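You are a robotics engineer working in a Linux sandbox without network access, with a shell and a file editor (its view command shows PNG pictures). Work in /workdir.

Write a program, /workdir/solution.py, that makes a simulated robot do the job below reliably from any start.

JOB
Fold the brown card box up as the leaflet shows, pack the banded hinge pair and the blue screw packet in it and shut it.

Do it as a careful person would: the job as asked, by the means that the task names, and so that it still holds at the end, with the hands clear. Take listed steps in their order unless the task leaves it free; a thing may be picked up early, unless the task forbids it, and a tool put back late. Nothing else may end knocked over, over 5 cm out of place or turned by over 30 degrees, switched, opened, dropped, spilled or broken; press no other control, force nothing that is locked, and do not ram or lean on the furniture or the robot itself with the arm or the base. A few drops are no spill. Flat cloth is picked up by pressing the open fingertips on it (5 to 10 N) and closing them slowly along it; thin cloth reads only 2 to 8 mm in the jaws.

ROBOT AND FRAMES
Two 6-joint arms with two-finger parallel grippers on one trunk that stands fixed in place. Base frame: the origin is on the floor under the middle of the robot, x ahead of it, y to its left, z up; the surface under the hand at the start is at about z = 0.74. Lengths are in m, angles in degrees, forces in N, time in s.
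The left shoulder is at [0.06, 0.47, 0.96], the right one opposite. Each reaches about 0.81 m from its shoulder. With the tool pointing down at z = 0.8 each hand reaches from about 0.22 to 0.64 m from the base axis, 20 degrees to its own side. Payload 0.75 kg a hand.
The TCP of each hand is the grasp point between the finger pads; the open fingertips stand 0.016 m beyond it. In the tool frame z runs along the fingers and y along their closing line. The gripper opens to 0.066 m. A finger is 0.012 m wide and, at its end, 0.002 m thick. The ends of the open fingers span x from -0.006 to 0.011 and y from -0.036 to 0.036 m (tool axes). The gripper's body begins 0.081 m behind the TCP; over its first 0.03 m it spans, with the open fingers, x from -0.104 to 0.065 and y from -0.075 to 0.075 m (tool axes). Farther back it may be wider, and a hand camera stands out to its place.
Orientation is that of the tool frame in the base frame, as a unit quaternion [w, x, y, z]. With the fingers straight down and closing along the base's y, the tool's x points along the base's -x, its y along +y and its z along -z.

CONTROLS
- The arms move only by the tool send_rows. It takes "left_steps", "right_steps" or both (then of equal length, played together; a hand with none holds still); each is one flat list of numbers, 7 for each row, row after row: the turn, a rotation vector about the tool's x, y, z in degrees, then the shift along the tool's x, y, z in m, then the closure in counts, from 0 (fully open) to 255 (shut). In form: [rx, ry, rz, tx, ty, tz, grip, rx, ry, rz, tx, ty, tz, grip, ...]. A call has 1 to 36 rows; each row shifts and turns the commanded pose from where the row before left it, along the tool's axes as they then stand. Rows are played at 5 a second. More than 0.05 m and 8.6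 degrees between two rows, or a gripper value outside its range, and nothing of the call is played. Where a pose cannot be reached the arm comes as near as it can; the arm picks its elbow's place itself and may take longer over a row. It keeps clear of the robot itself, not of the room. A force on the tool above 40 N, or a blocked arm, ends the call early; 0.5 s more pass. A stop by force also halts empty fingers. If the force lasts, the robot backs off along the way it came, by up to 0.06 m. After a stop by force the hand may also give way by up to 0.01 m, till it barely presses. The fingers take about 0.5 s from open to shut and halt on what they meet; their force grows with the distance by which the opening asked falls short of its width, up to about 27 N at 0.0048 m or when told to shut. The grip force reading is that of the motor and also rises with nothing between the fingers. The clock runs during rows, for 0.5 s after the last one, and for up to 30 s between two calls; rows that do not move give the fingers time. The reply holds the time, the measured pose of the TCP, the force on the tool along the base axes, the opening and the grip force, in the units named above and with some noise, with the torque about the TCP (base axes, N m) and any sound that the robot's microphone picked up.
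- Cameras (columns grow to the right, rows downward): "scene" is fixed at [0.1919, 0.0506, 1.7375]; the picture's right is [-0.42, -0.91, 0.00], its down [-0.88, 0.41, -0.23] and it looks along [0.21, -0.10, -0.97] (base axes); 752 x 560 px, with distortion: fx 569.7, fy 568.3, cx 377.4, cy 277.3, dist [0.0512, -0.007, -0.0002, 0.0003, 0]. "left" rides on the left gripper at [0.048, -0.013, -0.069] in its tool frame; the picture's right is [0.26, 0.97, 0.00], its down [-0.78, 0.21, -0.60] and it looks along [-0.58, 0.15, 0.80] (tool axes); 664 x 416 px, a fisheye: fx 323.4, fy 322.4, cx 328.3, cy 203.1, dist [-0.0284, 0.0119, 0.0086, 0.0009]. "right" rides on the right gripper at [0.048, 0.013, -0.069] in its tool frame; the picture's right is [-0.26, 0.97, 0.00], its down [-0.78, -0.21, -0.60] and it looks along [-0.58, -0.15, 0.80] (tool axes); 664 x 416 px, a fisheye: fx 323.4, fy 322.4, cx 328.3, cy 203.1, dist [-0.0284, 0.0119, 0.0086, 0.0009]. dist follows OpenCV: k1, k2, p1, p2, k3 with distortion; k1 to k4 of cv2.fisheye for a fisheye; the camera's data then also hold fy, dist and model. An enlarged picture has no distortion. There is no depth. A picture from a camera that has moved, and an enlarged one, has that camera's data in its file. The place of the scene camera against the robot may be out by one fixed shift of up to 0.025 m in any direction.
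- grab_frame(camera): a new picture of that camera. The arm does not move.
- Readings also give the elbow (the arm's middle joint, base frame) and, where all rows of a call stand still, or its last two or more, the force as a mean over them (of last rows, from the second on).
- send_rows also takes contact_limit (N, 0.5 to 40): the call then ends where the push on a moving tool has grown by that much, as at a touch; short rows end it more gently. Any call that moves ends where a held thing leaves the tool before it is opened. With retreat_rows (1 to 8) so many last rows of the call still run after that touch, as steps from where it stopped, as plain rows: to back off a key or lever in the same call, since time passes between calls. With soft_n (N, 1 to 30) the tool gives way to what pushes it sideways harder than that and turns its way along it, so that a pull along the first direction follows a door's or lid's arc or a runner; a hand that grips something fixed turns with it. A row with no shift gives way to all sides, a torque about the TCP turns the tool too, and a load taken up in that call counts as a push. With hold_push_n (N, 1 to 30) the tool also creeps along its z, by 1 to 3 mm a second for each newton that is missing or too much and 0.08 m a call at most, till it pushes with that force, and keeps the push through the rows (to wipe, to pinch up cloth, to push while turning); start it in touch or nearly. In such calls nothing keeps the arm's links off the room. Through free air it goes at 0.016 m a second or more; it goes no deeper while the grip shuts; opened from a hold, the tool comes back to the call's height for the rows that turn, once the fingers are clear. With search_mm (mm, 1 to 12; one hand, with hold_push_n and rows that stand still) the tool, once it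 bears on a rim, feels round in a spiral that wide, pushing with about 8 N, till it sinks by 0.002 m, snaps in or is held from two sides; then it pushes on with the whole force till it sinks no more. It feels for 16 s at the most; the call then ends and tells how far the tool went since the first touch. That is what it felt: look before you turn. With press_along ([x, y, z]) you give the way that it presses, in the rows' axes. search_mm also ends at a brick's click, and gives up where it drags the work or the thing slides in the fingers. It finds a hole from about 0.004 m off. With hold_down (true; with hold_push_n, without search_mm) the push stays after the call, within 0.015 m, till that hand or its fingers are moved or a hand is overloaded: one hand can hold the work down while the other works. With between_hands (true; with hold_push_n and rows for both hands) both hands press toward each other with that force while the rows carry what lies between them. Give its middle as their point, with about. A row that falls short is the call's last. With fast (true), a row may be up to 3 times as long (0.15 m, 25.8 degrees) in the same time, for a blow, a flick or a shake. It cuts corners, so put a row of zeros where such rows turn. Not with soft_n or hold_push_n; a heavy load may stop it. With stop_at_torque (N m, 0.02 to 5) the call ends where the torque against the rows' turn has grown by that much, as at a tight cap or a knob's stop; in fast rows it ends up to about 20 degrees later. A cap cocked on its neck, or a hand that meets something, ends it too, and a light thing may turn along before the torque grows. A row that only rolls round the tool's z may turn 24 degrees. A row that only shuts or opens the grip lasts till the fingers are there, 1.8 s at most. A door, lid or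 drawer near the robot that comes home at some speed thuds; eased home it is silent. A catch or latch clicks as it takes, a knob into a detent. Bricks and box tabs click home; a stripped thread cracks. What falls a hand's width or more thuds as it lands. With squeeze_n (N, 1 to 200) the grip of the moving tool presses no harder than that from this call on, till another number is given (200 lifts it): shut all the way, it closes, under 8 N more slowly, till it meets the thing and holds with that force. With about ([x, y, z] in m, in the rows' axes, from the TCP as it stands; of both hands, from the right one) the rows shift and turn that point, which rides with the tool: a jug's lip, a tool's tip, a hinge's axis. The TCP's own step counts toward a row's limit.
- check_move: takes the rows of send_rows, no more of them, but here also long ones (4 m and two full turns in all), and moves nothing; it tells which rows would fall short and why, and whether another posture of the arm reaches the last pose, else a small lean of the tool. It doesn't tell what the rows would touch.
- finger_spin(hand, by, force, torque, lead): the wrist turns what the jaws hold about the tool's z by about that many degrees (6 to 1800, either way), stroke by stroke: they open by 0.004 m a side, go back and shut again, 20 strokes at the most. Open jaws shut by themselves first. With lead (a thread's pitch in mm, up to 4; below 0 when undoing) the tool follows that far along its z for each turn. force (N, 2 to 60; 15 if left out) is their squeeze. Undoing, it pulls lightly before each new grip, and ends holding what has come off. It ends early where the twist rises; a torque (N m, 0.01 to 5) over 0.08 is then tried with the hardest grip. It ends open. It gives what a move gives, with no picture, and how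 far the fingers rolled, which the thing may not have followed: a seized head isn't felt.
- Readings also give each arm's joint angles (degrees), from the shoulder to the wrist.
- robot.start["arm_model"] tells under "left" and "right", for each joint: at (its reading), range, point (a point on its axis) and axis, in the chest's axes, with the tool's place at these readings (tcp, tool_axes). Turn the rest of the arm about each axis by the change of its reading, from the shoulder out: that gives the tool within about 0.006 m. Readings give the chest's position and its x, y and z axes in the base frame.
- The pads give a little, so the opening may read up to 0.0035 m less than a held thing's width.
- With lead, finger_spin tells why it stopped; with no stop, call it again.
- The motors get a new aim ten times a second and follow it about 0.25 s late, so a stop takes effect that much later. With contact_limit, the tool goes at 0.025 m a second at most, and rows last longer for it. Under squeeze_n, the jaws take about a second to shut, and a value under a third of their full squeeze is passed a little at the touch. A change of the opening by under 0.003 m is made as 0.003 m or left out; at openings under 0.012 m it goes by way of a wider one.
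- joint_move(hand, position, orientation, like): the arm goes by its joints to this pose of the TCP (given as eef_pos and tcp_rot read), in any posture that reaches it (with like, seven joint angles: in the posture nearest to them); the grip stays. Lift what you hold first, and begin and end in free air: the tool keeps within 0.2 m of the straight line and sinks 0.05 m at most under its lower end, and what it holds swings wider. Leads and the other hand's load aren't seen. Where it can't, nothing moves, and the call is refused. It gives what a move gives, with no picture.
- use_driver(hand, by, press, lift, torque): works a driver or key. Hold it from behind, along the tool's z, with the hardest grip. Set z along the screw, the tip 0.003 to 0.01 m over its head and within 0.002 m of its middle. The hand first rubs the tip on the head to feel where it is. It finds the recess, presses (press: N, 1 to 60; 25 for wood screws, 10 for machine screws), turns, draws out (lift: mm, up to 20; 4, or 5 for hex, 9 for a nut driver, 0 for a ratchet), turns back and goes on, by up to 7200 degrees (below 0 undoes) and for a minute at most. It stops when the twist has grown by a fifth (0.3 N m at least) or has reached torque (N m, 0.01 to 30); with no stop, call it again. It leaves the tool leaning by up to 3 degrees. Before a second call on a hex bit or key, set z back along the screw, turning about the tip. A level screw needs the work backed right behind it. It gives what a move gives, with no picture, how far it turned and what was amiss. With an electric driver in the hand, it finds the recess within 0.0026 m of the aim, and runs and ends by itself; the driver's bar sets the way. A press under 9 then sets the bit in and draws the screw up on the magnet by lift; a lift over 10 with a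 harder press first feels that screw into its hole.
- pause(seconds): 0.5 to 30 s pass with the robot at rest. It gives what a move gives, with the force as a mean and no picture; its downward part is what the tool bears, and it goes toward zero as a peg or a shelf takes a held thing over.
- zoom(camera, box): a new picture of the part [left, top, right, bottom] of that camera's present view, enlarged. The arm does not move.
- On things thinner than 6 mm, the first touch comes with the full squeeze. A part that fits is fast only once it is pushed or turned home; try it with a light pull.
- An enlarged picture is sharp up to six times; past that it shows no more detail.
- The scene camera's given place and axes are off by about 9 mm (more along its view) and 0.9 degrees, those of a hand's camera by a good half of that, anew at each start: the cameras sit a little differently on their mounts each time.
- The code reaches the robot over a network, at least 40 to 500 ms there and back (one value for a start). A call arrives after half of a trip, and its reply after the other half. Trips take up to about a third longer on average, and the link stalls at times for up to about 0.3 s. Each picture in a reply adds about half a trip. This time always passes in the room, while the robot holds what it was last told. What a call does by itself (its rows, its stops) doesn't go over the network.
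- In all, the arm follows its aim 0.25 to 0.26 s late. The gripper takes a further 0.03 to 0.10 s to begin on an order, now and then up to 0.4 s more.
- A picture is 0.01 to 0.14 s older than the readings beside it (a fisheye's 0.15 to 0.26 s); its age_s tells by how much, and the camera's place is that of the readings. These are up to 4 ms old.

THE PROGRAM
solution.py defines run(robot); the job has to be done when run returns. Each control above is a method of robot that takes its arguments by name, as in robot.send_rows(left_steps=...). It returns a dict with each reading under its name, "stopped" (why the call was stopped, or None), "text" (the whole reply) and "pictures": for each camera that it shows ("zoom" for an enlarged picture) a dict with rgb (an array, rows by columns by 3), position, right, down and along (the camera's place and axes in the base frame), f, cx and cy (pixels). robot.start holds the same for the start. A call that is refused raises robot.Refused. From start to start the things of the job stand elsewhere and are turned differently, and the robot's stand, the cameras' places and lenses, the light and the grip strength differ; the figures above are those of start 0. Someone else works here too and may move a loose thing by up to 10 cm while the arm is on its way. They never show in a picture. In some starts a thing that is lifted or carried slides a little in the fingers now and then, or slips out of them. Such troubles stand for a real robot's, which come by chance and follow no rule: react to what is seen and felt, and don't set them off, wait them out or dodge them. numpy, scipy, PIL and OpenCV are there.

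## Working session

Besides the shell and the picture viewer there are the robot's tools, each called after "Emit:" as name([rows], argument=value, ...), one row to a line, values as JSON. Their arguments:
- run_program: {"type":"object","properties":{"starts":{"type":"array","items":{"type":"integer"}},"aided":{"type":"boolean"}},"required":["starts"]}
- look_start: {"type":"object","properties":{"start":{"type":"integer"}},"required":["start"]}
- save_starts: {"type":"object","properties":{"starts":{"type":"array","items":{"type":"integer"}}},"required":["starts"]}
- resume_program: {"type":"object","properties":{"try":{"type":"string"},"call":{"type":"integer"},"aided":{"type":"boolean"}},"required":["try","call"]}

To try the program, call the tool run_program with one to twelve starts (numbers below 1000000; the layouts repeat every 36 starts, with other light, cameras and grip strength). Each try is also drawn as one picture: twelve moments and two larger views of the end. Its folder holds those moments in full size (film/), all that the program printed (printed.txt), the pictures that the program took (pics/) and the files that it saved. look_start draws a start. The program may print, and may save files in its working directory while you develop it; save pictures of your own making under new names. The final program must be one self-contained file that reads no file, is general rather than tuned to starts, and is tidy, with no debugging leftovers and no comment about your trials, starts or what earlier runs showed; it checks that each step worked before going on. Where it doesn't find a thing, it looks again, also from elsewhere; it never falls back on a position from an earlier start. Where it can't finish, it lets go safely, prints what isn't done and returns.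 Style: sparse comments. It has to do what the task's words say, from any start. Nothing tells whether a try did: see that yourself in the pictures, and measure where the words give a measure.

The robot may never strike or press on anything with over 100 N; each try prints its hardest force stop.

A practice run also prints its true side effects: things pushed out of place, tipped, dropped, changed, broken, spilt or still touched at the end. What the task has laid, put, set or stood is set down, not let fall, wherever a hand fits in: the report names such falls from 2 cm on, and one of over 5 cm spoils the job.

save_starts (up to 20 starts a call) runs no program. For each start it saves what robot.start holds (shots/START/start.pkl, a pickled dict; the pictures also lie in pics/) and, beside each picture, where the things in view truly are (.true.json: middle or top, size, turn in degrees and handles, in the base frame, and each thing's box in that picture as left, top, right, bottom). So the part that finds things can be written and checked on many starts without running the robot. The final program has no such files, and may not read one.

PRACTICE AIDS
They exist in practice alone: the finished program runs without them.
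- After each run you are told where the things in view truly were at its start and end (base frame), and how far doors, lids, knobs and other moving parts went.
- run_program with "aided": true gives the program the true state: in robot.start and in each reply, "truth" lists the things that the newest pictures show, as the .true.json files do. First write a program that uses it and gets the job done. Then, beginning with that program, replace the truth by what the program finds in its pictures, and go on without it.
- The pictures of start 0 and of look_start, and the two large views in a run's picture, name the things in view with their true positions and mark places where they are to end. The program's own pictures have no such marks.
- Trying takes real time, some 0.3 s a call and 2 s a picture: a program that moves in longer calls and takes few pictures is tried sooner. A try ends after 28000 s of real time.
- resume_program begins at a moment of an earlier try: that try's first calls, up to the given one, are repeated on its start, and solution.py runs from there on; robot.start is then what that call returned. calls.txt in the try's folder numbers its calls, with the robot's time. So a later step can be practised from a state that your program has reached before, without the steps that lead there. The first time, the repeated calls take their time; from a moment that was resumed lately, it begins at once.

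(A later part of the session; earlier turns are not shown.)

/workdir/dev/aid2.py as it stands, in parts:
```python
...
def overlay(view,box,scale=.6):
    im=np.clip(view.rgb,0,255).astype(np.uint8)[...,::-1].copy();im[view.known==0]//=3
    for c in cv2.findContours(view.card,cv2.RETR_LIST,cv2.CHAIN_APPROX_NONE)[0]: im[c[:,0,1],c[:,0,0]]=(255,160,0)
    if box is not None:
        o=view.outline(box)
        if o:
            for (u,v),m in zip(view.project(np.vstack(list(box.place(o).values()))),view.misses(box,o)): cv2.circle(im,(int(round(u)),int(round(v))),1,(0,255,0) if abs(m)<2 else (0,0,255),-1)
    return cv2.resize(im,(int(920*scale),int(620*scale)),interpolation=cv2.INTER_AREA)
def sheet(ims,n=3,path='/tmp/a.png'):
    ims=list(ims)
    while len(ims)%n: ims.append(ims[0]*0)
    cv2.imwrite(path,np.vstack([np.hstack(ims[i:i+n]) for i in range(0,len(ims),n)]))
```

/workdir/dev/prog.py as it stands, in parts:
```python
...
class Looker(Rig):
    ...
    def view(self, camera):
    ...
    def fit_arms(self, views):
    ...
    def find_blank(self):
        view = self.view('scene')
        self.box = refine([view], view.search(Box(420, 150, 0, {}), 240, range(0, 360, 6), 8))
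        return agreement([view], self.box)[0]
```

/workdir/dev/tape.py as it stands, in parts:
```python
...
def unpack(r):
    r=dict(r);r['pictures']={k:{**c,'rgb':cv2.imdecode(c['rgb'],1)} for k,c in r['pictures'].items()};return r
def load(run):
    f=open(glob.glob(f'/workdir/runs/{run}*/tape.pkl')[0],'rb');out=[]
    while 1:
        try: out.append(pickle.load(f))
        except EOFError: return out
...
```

Emit:
run_program(starts=[25,19,5,27,31,8,33,12], aided=true)

```text
start 25: the program ran to its end; ended at 128 s after 43 calls; force stops 0; side effects: none; picture: runs/037_start25/film.png
truly, at the start (base frame, m): brown card box middle [0.354, 0.162, 0.741], turned 1.0 degrees; banded hinge pair middle [0.326, -0.119, 0.749], turned -51.0 degrees; brown card box inside top [0.354, 0.164, 0.743], turned 1.0 degrees; blue screw packet middle [0.49, -0.056, 0.751], turned 145.0 degrees; steel rod middle [0.337, -0.268, 0.809], turned -90.0 degrees; brown card box back wall middle [0.352, 0.259, 0.741], turned to -0.0 degrees (shut 90.0, open 0.0); brown card box inner wall middle [0.358, 0.009, 0.741], turned to -0.0 degrees (shut 90.0, open 0.0); brown card box right back ear middle [0.463, 0.261, 0.741], turned to 0.0 degrees (shut 90.0, open 0.0); brown card box right side middle [0.466, 0.164, 0.741], turned to -0.0 degrees (shut 90.0, open 0.0); brown card box wall top middle [0.357, 0.037, 0.741], turned to -0.0 degrees (shut 90.0, open 0.0); lugged wing middle [0.405, -0.304, 0.805], turned 90.0 degrees; brown card box front wall middle [0.356, 0.065, 0.741], turned to -0.0 degrees (shut 90.0, open 0.0); brown card box lid middle [0.35, 0.35, 0.741], turned to -0.0 degrees (shut 90.0, open 0.0); brass finial middle [0.274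, -0.268, 0.769], turned -90.0 degrees; brown card box right lid wing middle [0.451, 0.355, 0.741], turned to 0.0 degrees (shut 90.0, open 0.0); brown card box left front ear middle [0.245, 0.062, 0.741], turned to -0.0 degrees (shut 90.0, open 0.0)
truly, at the end (base frame, m): brown card box middle [0.354, 0.162, 0.741], turned 1.0 degrees; banded hinge pair middle [0.326, -0.119, 0.749], turned -51.0 degrees; brown card box inside top [0.354, 0.164, 0.743], turned 1.0 degrees; blue screw packet middle [0.49, -0.056, 0.751], turned 145.0 degrees; steel rod middle [0.337, -0.268, 0.809], turned -90.0 degrees; black coil spring middle [0.337, -0.328, 0.791], turned -90.0 degrees; lugged wing middle [0.405, -0.304, 0.805], turned 90.0 degrees; brass finial middle [0.274, -0.268, 0.769], turned -90.0 degrees; brass tension collar middle [0.274, -0.328, 0.755], turned -90.0 degrees; brown card box lid flap middle [0.348, 0.437, 0.741], turned to 0.0 degrees (shut 90.0, open 0.0); parts board middle [0.339, -0.298, 0.765], turned -90.0 degrees; brown card box left lid wing middle [0.249, 0.351, 0.741], turned to 0.0 degrees (shut 90.0, open 0.0); brown card box lid middle [0.35, 0.35, 0.741], turned to -0.0 degrees (shut 90.0, open 0.0); twin barrel middle [0.274, -0.52, 0.78], turned -90.0 degrees; brown card box right lid wing middle [0.451, 0.355, 0.741], turned to 0.0 degrees (shut 90.0, open 0.0); brown card box back wall middle [0.352, 0.259, 0.741], turned to -0.0 degrees (shut 90.0, open 0.0)
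truly, parts that move: brown card box back wall turns from 90 (shut) to 0 (open) degrees: -0 at the start, -0 to -0 on the way, -0 at the end; brown card box inner wall turns from 90 (shut) to 0 (open) degrees: -0 at the start, -0 to -0 on the way, -0 at the end; brown card box right back ear turns from 90 (shut) to 0 (open) degrees: 0 at the start, 0 to 0 on the way, 0 at the end; brown card box right side turns from 90 (shut) to 0 (open) degrees: -0 at the start, -0 to -0 on the way, -0 at the end; brown card box wall top turns from 90 (shut) to 0 (open) degrees: -0 at the start, -0 to -0 on the way, -0 at the end; brown card box front wall turns from 90 (shut) to 0 (open) degrees: -0 at the start, -0 to -0 on the way, -0 at the end; brown card box lid turns from 90 (shut) to 0 (open) degrees: -0 at the start, -0 to -0 on the way, -0 at the end; brown card box right lid wing turns from 90 (shut) to 0 (open) degrees: 0 at the start, 0 to 0 on the way, 0 at the end
scene 0.9906542056074766
False [0.78, 0.59, 0.87, 0.93, 0.85, 0.9, 0.79, 0.78, 0.57, 0.7, 0.95, 0.75, 0.73, 0.87, 0.63, 0.94, 0.95, 0.96] [-0.4  0.   0.3]

start 19: the program ran to its end; ended at 176 s after 60 calls; force stops 0; side effects: none; picture: runs/037_start19/film.png
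truly, at the start (base frame, m): brown card box middle [0.536, 0.226, 0.741], turned -4.0 degrees; banded hinge pair middle [0.43, -0.019, 0.749], turned 8.0 degrees; brown card box inside top [0.537, 0.227, 0.743], turned -4.0 degrees; blue screw packet middle [0.555, -0.139, 0.751], turned 4.0 degrees; steel rod middle [0.437, -0.722, 0.809], turned -90.0 degrees; black coil spring middle [0.437, -0.662, 0.791], turned -90.0 degrees; lugged wing middle [0.505, -0.686, 0.805], turned -90.0 degrees; parts board middle [0.439, -0.692, 0.765], turned -90.0 degrees; twin barrel middle [0.374, -0.47, 0.78], turned -90.0 degrees; brown card box left side middle [0.425, 0.233, 0.741], turned to -0.0 degrees (shut 90.0, open 0.0); brown card box left back ear middle [0.431, 0.329, 0.741], turned to 0.0 degrees (shut 90.0, open 0.0); brown card box left front ear middle [0.419, 0.136, 0.741], turned to -0.0 degrees (shut 90.0, open 0.0); brown card box left lid wing middle [0.448, 0.423, 0.741], turned to 0.0 degrees (shut 90.0, open 0.0); brown card box back wall middle [0.543, 0.322, 0.741], turned to -0.0 degrees (shut 90.0, open 0.0); brown card box front wall middle [0.53, 0.129, 0.741], turned to -0.0 degrees (shut 90.0, open 0.0); brown card box wall top middle [0.528, 0.101, 0.741], turned to -0.0 degrees (shut 90.0, open 0.0)
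truly, at the end (base frame, m): brown card box middle [0.534, 0.227, 0.741], turned -4.0 degrees; banded hinge pair middle [0.43, -0.019, 0.749], turned 8.0 degrees; brown card box inside top [0.534, 0.228, 0.743], turned -4.0 degrees; blue screw packet middle [0.555, -0.139, 0.751], turned 4.0 degrees; brown card box back wall middle [0.541, 0.323, 0.741], turned to 0.0 degrees (shut 90.0, open 0.0); brown card box right side middle [0.646, 0.219, 0.742], turned to 0.0 degrees (shut 90.0, open 0.0); brown card box front wall middle [0.528, 0.13, 0.741], turned to -0.0 degrees (shut 90.0, open 0.0); brown card box left side middle [0.423, 0.234, 0.742], turned to 0.0 degrees (shut 90.0, open 0.0); brown card box right back ear middle [0.652, 0.315, 0.742], turned to 0.1 degrees (shut 90.0, open 0.0); brown card box left back ear middle [0.429, 0.33, 0.742], turned to 0.0 degrees (shut 90.0, open 0.0); brown card box wall top middle [0.526, 0.102, 0.742], turned to -0.0 degrees (shut 90.0, open 0.0); brown card box right front ear middle [0.639, 0.122, 0.742], turned to -0.0 degrees (shut 90.0, open 0.0); brown card box left front ear middle [0.416, 0.137, 0.742], turned to -0.0 degrees (shut 90.0, open 0.0); brown card box lid middle [0.547, 0.415, 0.741], turned to -0.0 degrees (shut 90.0, open 0.0); brown card box inner wall middle [0.524, 0.074, 0.741], turned to -0.0 degrees (shut 90.0, open 0.0); brown card box right lid wing middle [0.648, 0.411, 0.742], turned to 0.0 degrees (shut 90.0, open 0.0)
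truly, parts that move: brown card box left side turns from 90 (shut) to 0 (open) degrees: -0 at the start, -0 to -0 on the way, 0 at the end; brown card box left back ear turns from 90 (shut) to 0 (open) degrees: 0 at the start, 0 to 0 on the way, 0 at the end; brown card box left front ear turns from 90 (shut) to 0 (open) degrees: -0 at the start, -0 to -0 on the way, -0 at the end; brown card box left lid wing turns from 90 (shut) to 0 (open) degrees: 0 at the start, 0 to 0 on the way, 0 at the end; brown card box back wall turns from 90 (shut) to 0 (open) degrees: -0 at the start, -0 to -0 on the way, 0 at the end; brown card box front wall turns from 90 (shut) to 0 (open) degrees: -0 at the start, -0 to -0 on the way, -0 at the end; brown card box wall top turns from 90 (shut) to 0 (open) degrees: -0 at the start, -0 to -0 on the way, -0 at the end; brown card box lid turns from 90 (shut) to 0 (open) degrees: -0 at the start, -0 to -0 on the way, -0 at the end
scene 1.0
True [0.99, 0.77, 0.98, 0.91, 0.98, 0.91, 0.92, 0.97, 0.9, 0.77, 0.72, 0.88, 0.82, 0.82, 0.78, 0.91] [-7.4 -5.3 -0.1]
[ 1.  -0.2  0.2 -1.4  1.5 -1.   2.6 -0.8  2.1 -0.4  0.1  0.2 -0.3] [  0.3   0.3  -0.4  -0.5   1.4  -0.7  -9.6 -10.2   1.4  -0.7  -0.4  -0.   -0.4]
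touch [-0.4 -0.1  0.3] [3.2, -1.6, 17.7] touch [ 1.4 -0.2  0.9] [10.1, -2.3, 12.4] touch [-0.  -0.1  0.8] [10.4, -4.3, 12.8] []

start 5: the program ran to its end; ended at 193 s after 66 calls; force stops 0; side effects: none; picture: runs/037_start5/film.png
truly, at the start (base frame, m): brown card box middle [0.373, 0.156, 0.741], turned 178.0 degrees; banded hinge pair middle [0.381, -0.181, 0.749], turned -20.0 degrees; brown card box inside top [0.373, 0.154, 0.743], turned 178.0 degrees; blue screw packet middle [0.592, -0.145, 0.751], turned 168.0 degrees; brown card box lid flap middle [0.363, -0.119, 0.741], turned to 0.0 degrees (shut 90.0, open 0.0); brown card box lid middle [0.367, -0.033, 0.741], turned to 0.0 degrees (shut 90.0, open 0.0); brown card box left lid wing middle [0.467, -0.039, 0.741], turned to 0.0 degrees (shut 90.0, open 0.0); steel rod middle [0.437, -0.318, 0.809], turned -90.0 degrees; brown card box right lid wing middle [0.266, -0.032, 0.741], turned to 0.0 degrees (shut 90.0, open 0.0); brass finial middle [0.374, -0.318, 0.769], turned -90.0 degrees; brown card box back wall middle [0.37, 0.059, 0.741], turned to -0.0 degrees (shut 90.0, open 0.0); lugged wing middle [0.505, -0.354, 0.805], turned 90.0 degrees; brown card box left back ear middle [0.481, 0.055, 0.741], turned to 0.0 degrees (shut 90.0, open 0.0); black coil spring middle [0.437, -0.378, 0.791], turned -90.0 degrees; parts board middle [0.439, -0.348, 0.765], turned -90.0 degrees; brown card box right back ear middle [0.259, 0.063, 0.741], turned to 0.0 degrees (shut 90.0, open 0.0)
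truly, at the end (base frame, m): brown card box middle [0.371, 0.158, 0.741], turned 178.0 degrees; banded hinge pair middle [0.381, -0.181, 0.749], turned -20.0 degrees; brown card box inside top [0.371, 0.156, 0.743], turned 178.0 degrees; blue screw packet middle [0.592, -0.145, 0.751], turned 168.0 degrees; brown card box back wall middle [0.368, 0.061, 0.741], turned to 0.0 degrees (shut 90.0, open 0.0); brown card box front wall middle [0.374, 0.254, 0.741], turned to -0.0 degrees (shut 90.0, open 0.0); brown card box left side middle [0.483, 0.154, 0.742], turned to 0.0 degrees (shut 90.0, open 0.0); brown card box right side middle [0.26, 0.161, 0.742], turned to 0.0 degrees (shut 90.0, open 0.0); brown card box wall top middle [0.375, 0.283, 0.741], turned to -0.0 degrees (shut 90.0, open 0.0); brown card box left back ear middle [0.479, 0.058, 0.742], turned to 0.0 degrees (shut 90.0, open 0.0); brown card box right back ear middle [0.257, 0.065, 0.742], turned to 0.1 degrees (shut 90.0, open 0.0); brown card box left front ear middle [0.486, 0.251, 0.742], turned to -0.0 degrees (shut 90.0, open 0.0); brown card box right front ear middle [0.263, 0.259, 0.742], turned to -0.0 degrees (shut 90.0, open 0.0); brown card box inner wall middle [0.376, 0.311, 0.741], turned to -0.0 degrees (shut 90.0, open 0.0); brown card box lid middle [0.365, -0.03, 0.741], turned to -0.0 degrees (shut 90.0, open 0.0); steel rod middle [0.437, -0.318, 0.809], turned -90.0 degrees
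truly, parts that move: brown card box lid flap turns from 90 (shut) to 0 (open) degrees: 0 at the start, 0 to 0 on the way, 0 at the end; brown card box lid turns from 90 (shut) to 0 (open) degrees: 0 at the start, 0 to 0 on the way, -0 at the end; brown card box left lid wing turns from 90 (shut) to 0 (open) degrees: 0 at the start, 0 to 0 on the way, 0 at the end; brown card box right lid wing turns from 90 (shut) to 0 (open) degrees: 0 at the start, 0 to 0 on the way, -0 at the end; brown card box back wall turns from 90 (shut) to 0 (open) degrees: -0 at the start, -0 to -0 on the way, 0 at the end; brown card box left back ear turns from 90 (shut) to 0 (open) degrees: 0 at the start, 0 to 0 on the way, 0 at the end; brown card box right back ear turns from 90 (shut) to 0 (open) degrees: 0 at the start, 0 to 0.1 on the way, 0.1 at the end; brown card box inner wall turns from 90 (shut) to 0 (open) degrees: 0 at the start, 0 to 0 on the way, -0 at the end
scene 0.7732426303854876
True [0.74, 0.88, 0.61, 0.73, 0.85, 0.7, 0.8, 0.63, 0.8, 0.63, 0.83, 0.71, 0.69, 0.78, 0.89, 0.74, 0.65, 0.9] [   4.8   -1.6 -360.1]
[ 0.2  0.1 -0.3  0.1 -1.3 -0.8  0.4  2.9  0.9  0.1  0.2 -0.3  0.1] [-0.1  0.1 -0.1 -0.9 -0.3  2.5 -1.6 -1.6 -4.8  0.1  0.3  0.4  0.2]
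touch [ 0.1  1.3 -0.1] [2.0, -3.0, 19.2] touch [1.7 0.1 0.4] [5.0, -2.8, 12.5] touch [-0.3 -0.7  0.6] [3.8, -4.3, 12.2] []

start 27: the program ran to its end; ended at 155 s after 55 calls; force stops 0; side effects: none; picture: runs/037_start27/film.png
truly, at the start (base frame, m): brown card box middle [0.423, 0.286, 0.741], turned -9.0 degrees; banded hinge pair middle [0.354, -0.014, 0.749], turned 120.0 degrees; brown card box inside top [0.423, 0.287, 0.743], turned -9.0 degrees; blue screw packet middle [0.511, -0.075, 0.751], turned 29.0 degrees; steel rod middle [0.387, -0.168, 0.809], turned -90.0 degrees; brass finial middle [0.324, -0.168, 0.769], turned -90.0 degrees; black coil spring middle [0.387, -0.228, 0.791], turned -90.0 degrees; brown card box left side middle [0.312, 0.302, 0.741], turned to -0.0 degrees (shut 90.0, open 0.0); lugged wing middle [0.455, -0.204, 0.805], turned 90.0 degrees; brown card box back wall middle [0.437, 0.381, 0.741], turned to -0.0 degrees (shut 90.0, open 0.0); brown card box front wall middle [0.408, 0.19, 0.741], turned to -0.0 degrees (shut 90.0, open 0.0); brown card box left back ear middle [0.327, 0.398, 0.741], turned to 0.0 degrees (shut 90.0, open 0.0); brass tension collar middle [0.324, -0.228, 0.755], turned -90.0 degrees; brown card box wall top middle [0.404, 0.162, 0.741], turned to -0.0 degrees (shut 90.0, open 0.0); brown card box left front ear middle [0.298, 0.206, 0.741], turned to -0.0 degrees (shut 90.0, open 0.0); brown card box right side middle [0.533, 0.269, 0.741], turned to -0.0 degrees (shut 90.0, open 0.0)
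truly, at the end (base frame, m): brown card box middle [0.42, 0.286, 0.741], turned -9.0 degrees; banded hinge pair middle [0.354, -0.014, 0.749], turned 120.0 degrees; brown card box inside top [0.42, 0.288, 0.743], turned -9.0 degrees; blue screw packet middle [0.511, -0.075, 0.751], turned 29.0 degrees; brown card box back wall middle [0.435, 0.382, 0.741], turned to 0.0 degrees (shut 90.0, open 0.0); brown card box right side middle [0.53, 0.269, 0.742], turned to 0.0 degrees (shut 90.0, open 0.0); brown card box front wall middle [0.405, 0.191, 0.742], turned to -0.0 degrees (shut 90.0, open 0.0); brown card box left side middle [0.31, 0.303, 0.742], turned to 0.0 degrees (shut 90.0, open 0.0); brown card box right back ear middle [0.545, 0.365, 0.742], turned to 0.0 degrees (shut 90.0, open 0.0); brown card box left back ear middle [0.325, 0.399, 0.742], turned to 0.0 degrees (shut 90.0, open 0.0); brown card box wall top middle [0.401, 0.163, 0.741], turned to -0.0 degrees (shut 90.0, open 0.0); brown card box right front ear middle [0.515, 0.173, 0.742], turned to 0.0 degrees (shut 90.0, open 0.0); brown card box left front ear middle [0.295, 0.207, 0.742], turned to 0.0 degrees (shut 90.0, open 0.0); brown card box lid middle [0.449, 0.473, 0.741], turned to -0.0 degrees (shut 90.0, open 0.0); brown card box inner wall middle [0.397, 0.135, 0.741], turned to -0.0 degrees (shut 90.0, open 0.0); brown card box right lid wing middle [0.549, 0.46, 0.742], turned to 0.0 degrees (shut 90.0, open 0.0)
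truly, parts that move: brown card box left side turns from 90 (shut) to 0 (open) degrees: -0 at the start, -0 to -0 on the way, 0 at the end; brown card box back wall turns from 90 (shut) to 0 (open) degrees: -0 at the start, -0 to -0 on the way, 0 at the end; brown card box front wall turns from 90 (shut) to 0 (open) degrees: -0 at the start, -0 to -0 on the way, -0 at the end; brown card box left back ear turns from 90 (shut) to 0 (open) degrees: 0 at the start, 0 to 0 on the way, 0 at the end; brown card box wall top turns from 90 (shut) to 0 (open) degrees: -0 at the start, -0 to -0 on the way, -0 at the end; brown card box left front ear turns from 90 (shut) to 0 (open) degrees: -0 at the start, -0 to -0 on the way, 0 at the end; brown card box right side turns from 90 (shut) to 0 (open) degrees: -0 at the start, -0 to -0 on the way, 0 at the end; brown card box left lid wing turns from 90 (shut) to 0 (open) degrees: 0 at the start, 0 to 0 on the way, -0 at the end
scene 0.9661458333333334
True [0.82, 0.79, 0.88, 0.82, 0.79, 0.76, 0.87, 0.77, 0.68, 0.94, 0.89, 0.99, 0.99, 0.94] [6.  1.4 0.6]
[-0.6  0.1 -0.3  0.7 -0.7  2.  -2.7  5.5  1.8 -0.5  0.3 -0.  -0.5] [ 0.1  0.4  0.  -1.2 -0.9  1.1 -2.2 -0.5  2.8 -0.3 -0.3 -0.3 -0.2]
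touch [-0.3  1.9  0.1] [4.9, -1.9, 15.5] touch [3.6 0.3 0.6] [5.0, -1.7, 8.8] touch [0.6 0.3 0.4] [6.5, -1.4, 11.4] []

start 31: the program ran to its end; ended at 120 s after 44 calls; force stops 0; side effects: none; picture: runs/037_start31/film.png
truly, at the start (base frame, m): brown card box middle [0.303, 0.281, 0.741], turned 17.0 degrees; banded hinge pair middle [0.512, -0.091, 0.749], turned -127.0 degrees; brown card box inside top [0.303, 0.282, 0.743], turned 17.0 degrees; blue screw packet middle [0.379, -0.063, 0.751], turned -82.0 degrees; lugged wing middle [0.405, -0.636, 0.805], turned -90.0 degrees; steel rod middle [0.337, -0.672, 0.809], turned -90.0 degrees; black coil spring middle [0.337, -0.612, 0.791], turned -90.0 degrees; parts board middle [0.339, -0.642, 0.765], turned -90.0 degrees; brown card box back wall middle [0.276, 0.373, 0.741], turned to -0.0 degrees (shut 90.0, open 0.0); brown card box right side middle [0.41, 0.313, 0.741], turned to -0.0 degrees (shut 90.0, open 0.0); twin barrel middle [0.274, -0.42, 0.78], turned -90.0 degrees; brown card box right back ear middle [0.382, 0.405, 0.741], turned to 0.0 degrees (shut 90.0, open 0.0); brown card box front wall middle [0.331, 0.188, 0.741], turned to -0.0 degrees (shut 90.0, open 0.0); brown card box right front ear middle [0.438, 0.219, 0.741], turned to -0.0 degrees (shut 90.0, open 0.0); brown card box lid middle [0.249, 0.461, 0.741], turned to -0.0 degrees (shut 90.0, open 0.0); brown card box left side middle [0.197, 0.248, 0.741], turned to -0.0 degrees (shut 90.0, open 0.0)
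truly, at the end (base frame, m): brown card box middle [0.303, 0.281, 0.741], turned 17.0 degrees; banded hinge pair middle [0.512, -0.091, 0.749], turned -127.0 degrees; brown card box inside top [0.303, 0.282, 0.743], turned 17.0 degrees; blue screw packet middle [0.379, -0.063, 0.751], turned -82.0 degrees; black coil spring middle [0.337, -0.228, 0.791], turned -90.0 degrees; twin barrel middle [0.274, -0.42, 0.78], turned -90.0 degrees; steel rod middle [0.337, -0.168, 0.809], turned -90.0 degrees; brown card box lid middle [0.249, 0.461, 0.741], turned to -0.0 degrees (shut 90.0, open 0.0); brown card box right lid wing middle [0.345, 0.493, 0.741], turned to 0.0 degrees (shut 90.0, open 0.0); lugged wing middle [0.405, -0.204, 0.805], turned 90.0 degrees; brown card box back wall middle [0.276, 0.373, 0.741], turned to -0.0 degrees (shut 90.0, open 0.0); brass tension collar middle [0.274, -0.228, 0.755], turned -90.0 degrees; brown card box right back ear middle [0.382, 0.405, 0.741], turned to 0.0 degrees (shut 90.0, open 0.0); brown card box lid flap middle [0.224, 0.544, 0.741], turned to 0.0 degrees (shut 90.0, open 0.0); brass finial middle [0.274, -0.168, 0.769], turned -90.0 degrees; brown card box left lid wing middle [0.152, 0.435, 0.741], turned to 0.0 degrees (shut 90.0, open 0.0)
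truly, parts that move: brown card box back wall turns from 90 (shut) to 0 (open) degrees: -0 at the start, -0 to -0 on the way, -0 at the end; brown card box right side turns from 90 (shut) to 0 (open) degrees: -0 at the start, -0 to -0 on the way, -0 at the end; brown card box right back ear turns from 90 (shut) to 0 (open) degrees: 0 at the start, 0 to 0 on the way, 0 at the end; brown card box front wall turns from 90 (shut) to 0 (open) degrees: -0 at the start, -0 to -0 on the way, -0 at the end; brown card box right front ear turns from 90 (shut) to 0 (open) degrees: -0 at the start, -0 to -0 on the way, -0 at the end; brown card box lid turns from 90 (shut) to 0 (open) degrees: -0 at the start, -0 to -0 on the way, -0 at the end; brown card box left side turns from 90 (shut) to 0 (open) degrees: -0 at the start, -0 to -0 on the way, -0 at the end; brown card box right lid wing turns from 90 (shut) to 0 (open) degrees: 0 at the start, 0 to 0 on the way, 0 at the end
scene 0.42391304347826086
False [0.53, 0.46, 0.7, 0.44, 0.47, 0.66, 0.59, 0.5, 0.59, 0.9, 0.42, 0.33, 0.56, 0.88, 0.74, 0.61, 0.5, 0.72] [-0.1 -3.1  0.6]

start 8: the program ran to its end; ended at 128 s after 42 calls; force stops 0; side effects: none; picture: runs/037_start8/film.png
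truly, at the start (base frame, m): brown card box middle [0.319, 0.019, 0.741], turned -8.0 degrees; banded hinge pair middle [0.394, -0.216, 0.749], turned -168.0 degrees; brown card box inside top [0.319, 0.021, 0.743], turned -8.0 degrees; blue screw packet middle [0.519, -0.212, 0.751], turned -133.0 degrees; steel rod middle [0.387, -0.368, 0.809], turned -90.0 degrees; lugged wing middle [0.455, -0.404, 0.805], turned 90.0 degrees; black coil spring middle [0.387, -0.428, 0.791], turned -90.0 degrees; brass finial middle [0.324, -0.368, 0.769], turned -90.0 degrees; parts board middle [0.389, -0.398, 0.765], turned -90.0 degrees; brass tension collar middle [0.324, -0.428, 0.755], turned -90.0 degrees; brown card box back wall middle [0.332, 0.115, 0.741], turned to -0.0 degrees (shut 90.0, open 0.0); brown card box right back ear middle [0.442, 0.099, 0.741], turned to 0.0 degrees (shut 90.0, open 0.0); brown card box right side middle [0.429, 0.004, 0.741], turned to -0.0 degrees (shut 90.0, open 0.0); brown card box lid middle [0.344, 0.206, 0.741], turned to -0.0 degrees (shut 90.0, open 0.0); brown card box left back ear middle [0.221, 0.13, 0.741], turned to 0.0 degrees (shut 90.0, open 0.0); brown card box left side middle [0.208, 0.034, 0.741], turned to -0.0 degrees (shut 90.0, open 0.0)
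truly, at the end (base frame, m): brown card box middle [0.319, 0.019, 0.741], turned -8.0 degrees; banded hinge pair middle [0.394, -0.216, 0.749], turned -168.0 degrees; brown card box inside top [0.319, 0.021, 0.743], turned -8.0 degrees; blue screw packet middle [0.519, -0.212, 0.751], turned -133.0 degrees; steel rod middle [0.387, -0.368, 0.809], turned -90.0 degrees; brass finial middle [0.324, -0.368, 0.769], turned -90.0 degrees; black coil spring middle [0.387, -0.428, 0.791], turned -90.0 degrees; lugged wing middle [0.455, -0.404, 0.805], turned 90.0 degrees; brass tension collar middle [0.324, -0.428, 0.755], turned -90.0 degrees; parts board middle [0.389, -0.398, 0.765], turned -90.0 degrees; brown card box lid flap middle [0.356, 0.292, 0.741], turned to 0.0 degrees (shut 90.0, open 0.0); brown card box inner wall middle [0.298, -0.132, 0.741], turned to -0.0 degrees (shut 90.0, open 0.0); brown card box left lid wing middle [0.245, 0.222, 0.741], turned to 0.0 degrees (shut 90.0, open 0.0); brown card box wall top middle [0.302, -0.105, 0.741], turned to -0.0 degrees (shut 90.0, open 0.0); brown card box lid middle [0.344, 0.206, 0.741], turned to -0.0 degrees (shut 90.0, open 0.0); twin barrel middle [0.324, -0.62, 0.78], turned -90.0 degrees
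truly, parts that move: brown card box back wall turns from 90 (shut) to 0 (open) degrees: -0 at the start, -0 to -0 on the way, -0 at the end; brown card box right back ear turns from 90 (shut) to 0 (open) degrees: 0 at the start, 0 to 0 on the way, 0 at the end; brown card box right side turns from 90 (shut) to 0 (open) degrees: -0 at the start, -0 to -0 on the way, -0 at the end; brown card box lid turns from 90 (shut) to 0 (open) degrees: -0 at the start, -0 to -0 on the way, -0 at the end; brown card box left back ear turns from 90 (shut) to 0 (open) degrees: 0 at the start, 0 to 0 on the way, 0 at the end; brown card box left side turns from 90 (shut) to 0 (open) degrees: -0 at the start, -0 to -0 on the way, -0 at the end; brown card box lid flap turns from 90 (shut) to 0 (open) degrees: 0 at the start, 0 to 0 on the way, 0 at the end; brown card box inner wall turns from 90 (shut) to 0 (open) degrees: -0 at the start, -0 to -0 on the way, -0 at the end
scene 0.4651685393258427
False [0.75, 0.64, 0.8, 0.69, 0.89, 0.5, 0.71, 0.85, 0.54, 0.79, 0.66, 0.85, 0.91, 0.86, 0.75, 0.88, 0.84, 0.64] [-1.1 -2.9  0.3]

start 33: the program ran to its end; ended at 128 s after 44 calls; force stops 0; side effects: none; picture: runs/037_start33/film.png
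truly, at the start (base frame, m): brown card box middle [0.399, 0.129, 0.741], turned -17.0 degrees; banded hinge pair middle [0.374, -0.119, 0.749], turned 165.0 degrees; brown card box inside top [0.399, 0.131, 0.743], turned -17.0 degrees; blue screw packet middle [0.618, -0.204, 0.751], turned -18.0 degrees; brown card box back wall middle [0.426, 0.222, 0.741], turned to -0.0 degrees (shut 90.0, open 0.0); brown card box left side middle [0.291, 0.161, 0.741], turned to -0.0 degrees (shut 90.0, open 0.0); brown card box front wall middle [0.371, 0.037, 0.741], turned to -0.0 degrees (shut 90.0, open 0.0); brown card box left back ear middle [0.319, 0.253, 0.741], turned to 0.0 degrees (shut 90.0, open 0.0); brown card box right side middle [0.506, 0.098, 0.741], turned to -0.0 degrees (shut 90.0, open 0.0); brown card box right back ear middle [0.533, 0.19, 0.741], turned to 0.0 degrees (shut 90.0, open 0.0); brown card box wall top middle [0.363, 0.009, 0.741], turned to -0.0 degrees (shut 90.0, open 0.0); brown card box left front ear middle [0.264, 0.068, 0.741], turned to -0.0 degrees (shut 90.0, open 0.0); brown card box lid middle [0.452, 0.31, 0.741], turned to -0.0 degrees (shut 90.0, open 0.0); brown card box right front ear middle [0.478, 0.004, 0.741], turned to -0.0 degrees (shut 90.0, open 0.0); brown card box inner wall middle [0.355, -0.017, 0.741], turned to -0.0 degrees (shut 90.0, open 0.0); brown card box left lid wing middle [0.356, 0.342, 0.741], turned to 0.0 degrees (shut 90.0, open 0.0)
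truly, at the end (base frame, m): brown card box middle [0.399, 0.129, 0.741], turned -17.0 degrees; banded hinge pair middle [0.374, -0.119, 0.749], turned 165.0 degrees; brown card box inside top [0.399, 0.131, 0.743], turned -17.0 degrees; blue screw packet middle [0.618, -0.204, 0.751], turned -18.0 degrees; steel rod middle [0.437, -0.318, 0.809], turned -90.0 degrees; brass finial middle [0.374, -0.318, 0.769], turned -90.0 degrees; black coil spring middle [0.437, -0.378, 0.791], turned -90.0 degrees; brass tension collar middle [0.374, -0.378, 0.755], turned -90.0 degrees; brown card box left lid wing middle [0.356, 0.342, 0.741], turned to 0.0 degrees (shut 90.0, open 0.0); lugged wing middle [0.505, -0.354, 0.805], turned 90.0 degrees; parts board middle [0.439, -0.348, 0.765], turned -90.0 degrees; brown card box lid flap middle [0.477, 0.393, 0.741], turned to 0.0 degrees (shut 90.0, open 0.0); brown card box left back ear middle [0.319, 0.253, 0.741], turned to 0.0 degrees (shut 90.0, open 0.0); brown card box lid middle [0.452, 0.31, 0.741], turned to -0.0 degrees (shut 90.0, open 0.0); twin barrel middle [0.374, -0.57, 0.78], turned -90.0 degrees; brown card box back wall middle [0.426, 0.222, 0.741], turned to -0.0 degrees (shut 90.0, open 0.0)
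truly, parts that move: brown card box back wall turns from 90 (shut) to 0 (open) degrees: -0 at the start, -0 to -0 on the way, -0 at the end; brown card box left side turns from 90 (shut) to 0 (open) degrees: -0 at the start, -0 to -0 on the way, -0 at the end; brown card box front wall turns from 90 (shut) to 0 (open) degrees: -0 at the start, -0 to -0 on the way, -0 at the end; brown card box left back ear turns from 90 (shut) to 0 (open) degrees: 0 at the start, 0 to 0 on the way, 0 at the end; brown card box right side turns from 90 (shut) to 0 (open) degrees: -0 at the start, -0 to -0 on the way, -0 at the end; brown card box right back ear turns from 90 (shut) to 0 (open) degrees: 0 at the start, 0 to 0 on the way, 0 at the end; brown card box wall top turns from 90 (shut) to 0 (open) degrees: -0 at the start, -0 to -0 on the way, -0 at the end; brown card box left front ear turns from 90 (shut) to 0 (open) degrees: -0 at the start, -0 to -0 on the way, -0 at the end
scene 0.9311926605504587
False [0.73, 0.69, 0.72, 0.61, 0.69, 0.49, 0.78, 0.67, 0.3, 0.18, 0.34, 0.38, 0.39, 0.13, 0.48, 0.09, 0.15, 0.32] [28.9 37.9  5.1]

start 12: the program ran to its end; ended at 188 s after 62 calls; force stops 0; side effects: none; picture: runs/037_start12/film.png
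truly, at the start (base frame, m): brown card box middle [0.415, 0.127, 0.741], turned -16.0 degrees; banded hinge pair middle [0.39, -0.151, 0.749], turned -18.0 degrees; brown card box inside top [0.416, 0.128, 0.743], turned -16.0 degrees; blue screw packet middle [0.606, 0.037, 0.751], turned -93.0 degrees; brown card box left back ear middle [0.335, 0.25, 0.741], turned to 0.0 degrees (shut 90.0, open 0.0); brown card box left side middle [0.308, 0.158, 0.741], turned to -0.0 degrees (shut 90.0, open 0.0); brown card box left lid wing middle [0.372, 0.339, 0.741], turned to 0.0 degrees (shut 90.0, open 0.0); brown card box back wall middle [0.442, 0.22, 0.741], turned to -0.0 degrees (shut 90.0, open 0.0); brown card box lid middle [0.468, 0.308, 0.741], turned to -0.0 degrees (shut 90.0, open 0.0); brown card box inner wall middle [0.372, -0.02, 0.741], turned to -0.0 degrees (shut 90.0, open 0.0); brown card box left front ear middle [0.281, 0.064, 0.741], turned to -0.0 degrees (shut 90.0, open 0.0); brown card box wall top middle [0.38, 0.007, 0.741], turned to -0.0 degrees (shut 90.0, open 0.0); brown card box lid flap middle [0.492, 0.391, 0.741], turned to 0.0 degrees (shut 90.0, open 0.0); steel rod middle [0.437, -0.268, 0.809], turned -90.0 degrees; brown card box right back ear middle [0.549, 0.188, 0.741], turned to 0.0 degrees (shut 90.0, open 0.0); brown card box front wall middle [0.388, 0.034, 0.741], turned to -0.0 degrees (shut 90.0, open 0.0)
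truly, at the end (base frame, m): brown card box middle [0.415, 0.128, 0.741], turned -16.0 degrees; banded hinge pair middle [0.39, -0.151, 0.749], turned -18.0 degrees; brown card box inside top [0.415, 0.13, 0.743], turned -16.0 degrees; blue screw packet middle [0.606, 0.037, 0.751], turned -93.0 degrees; brown card box back wall middle [0.442, 0.221, 0.741], turned to 0.0 degrees (shut 90.0, open 0.0); brown card box right side middle [0.522, 0.097, 0.742], turned to 0.0 degrees (shut 90.0, open 0.0); brown card box front wall middle [0.387, 0.035, 0.741], turned to -0.0 degrees (shut 90.0, open 0.0); brown card box left side middle [0.307, 0.159, 0.742], turned to 0.0 degrees (shut 90.0, open 0.0); brown card box right back ear middle [0.549, 0.189, 0.742], turned to 0.0 degrees (shut 90.0, open 0.0); brown card box left back ear middle [0.335, 0.252, 0.742], turned to 0.0 degrees (shut 90.0, open 0.0); brown card box wall top middle [0.379, 0.008, 0.742], turned to -0.0 degrees (shut 90.0, open 0.0); brown card box right front ear middle [0.494, 0.003, 0.742], turned to -0.0 degrees (shut 90.0, open 0.0); brown card box left front ear middle [0.28, 0.066, 0.742], turned to -0.0 degrees (shut 90.0, open 0.0); brown card box lid middle [0.467, 0.309, 0.741], turned to -0.0 degrees (shut 90.0, open 0.0); brown card box inner wall middle [0.372, -0.019, 0.741], turned to -0.0 degrees (shut 90.0, open 0.0); brown card box right lid wing middle [0.565, 0.283, 0.742], turned to 0.0 degrees (shut 90.0, open 0.0)
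truly, parts that move: brown card box left back ear turns from 90 (shut) to 0 (open) degrees: 0 at the start, 0 to 0 on the way, 0 at the end; brown card box left side turns from 90 (shut) to 0 (open) degrees: -0 at the start, -0 to -0 on the way, 0 at the end; brown card box left lid wing turns from 90 (shut) to 0 (open) degrees: 0 at the start, 0 to 0 on the way, -0 at the end; brown card box back wall turns from 90 (shut) to 0 (open) degrees: -0 at the start, -0 to -0 on the way, 0 at the end; brown card box lid turns from 90 (shut) to 0 (open) degrees: -0 at the start, -0 to -0 on the way, -0 at the end; brown card box inner wall turns from 90 (shut) to 0 (open) degrees: -0 at the start, -0 to -0 on the way, -0 at the end; brown card box left front ear turns from 90 (shut) to 0 (open) degrees: -0 at the start, -0 to -0 on the way, -0 at the end; brown card box wall top turns from 90 (shut) to 0 (open) degrees: -0 at the start, -0 to -0 on the way, -0 at the end
scene 0.8123711340206186
True [0.68, 0.79, 0.89, 0.89, 0.87, 0.9, 0.66, 0.8, 0.9, 0.71, 0.97, 0.93, 0.89, 0.98, 0.97, 0.85, 0.95, 0.96] [-0.3 -0.6 -0.4]
[ 0.6 -0.1  0.1 -1.4 -0.1 -1.9 -5.5 -3.1  2.   0.2  0.2  0.2 -0.1] [-0.2  0.  -0.1 -0.2  1.   2.2  5.  -2.6 -6.2  0.1 -0.5 -0.1 -0.5]
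touch [ 1.3 -0.3  1.1] [3.8, -4.0, 17.1] touch [ 1.6 -0.   1.3] [6.3, -4.9, 13.0] touch [-0.3 -0.5  1. ] [2.4, -5.1, 14.5] []
```

```bash
cd /workdir; cat > dev/off.py <<'E'
"""Dev only: rebuild views from a tape."""
import sys;sys.path.insert(0,'/workdir/dev')
from aid2 import *
from tape import load,unpack
class Play:
    Refused=RuntimeError
    def __init__(s,run): s.t=load(run);s.start=unpack(s.t[0][2])
    def grab_frame(s,camera): return unpack(s.t[s.i][2])
def frames(j):
    rb=j.robot
    for i,(n,k,r) in enumerate(rb.t):
        if 'left_eef_pos' in r: j.reading=r
        if n=='grab_frame': rb.i=i;yield i,k['camera'],r
def calibrated(run,cls=Looker):
    j=cls(Play(run));V=[]
    for i,cam,r in frames(j):
        if cam=='scene':
            if V: break
            j.find_blank();j.first=j.box
        elif len(V)<18 and not(V and V[-1].hand=='right' and (cam=='left' or i-last>3)): V.append(j.view(cam));last=i
        else: break
    j.ok=j.fit_arms(V);return j,V
E
cat > /tmp/t.py <<'E'
import sys;sys.path.insert(0,'/workdir/dev')
from off import *
j,V=calibrated('037_start31');a=[overlay(V[i],j.box) for i in (1,3,6,10,11,16)]
j,V=calibrated('037_start33');a+=[overlay(V[i],j.box) for i in (0,5,13)]
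sheet(a)
E
time python /tmp/t.py
```

```text
real	0m8.170s
user	0m10.395s
sys	0m0.462s
```

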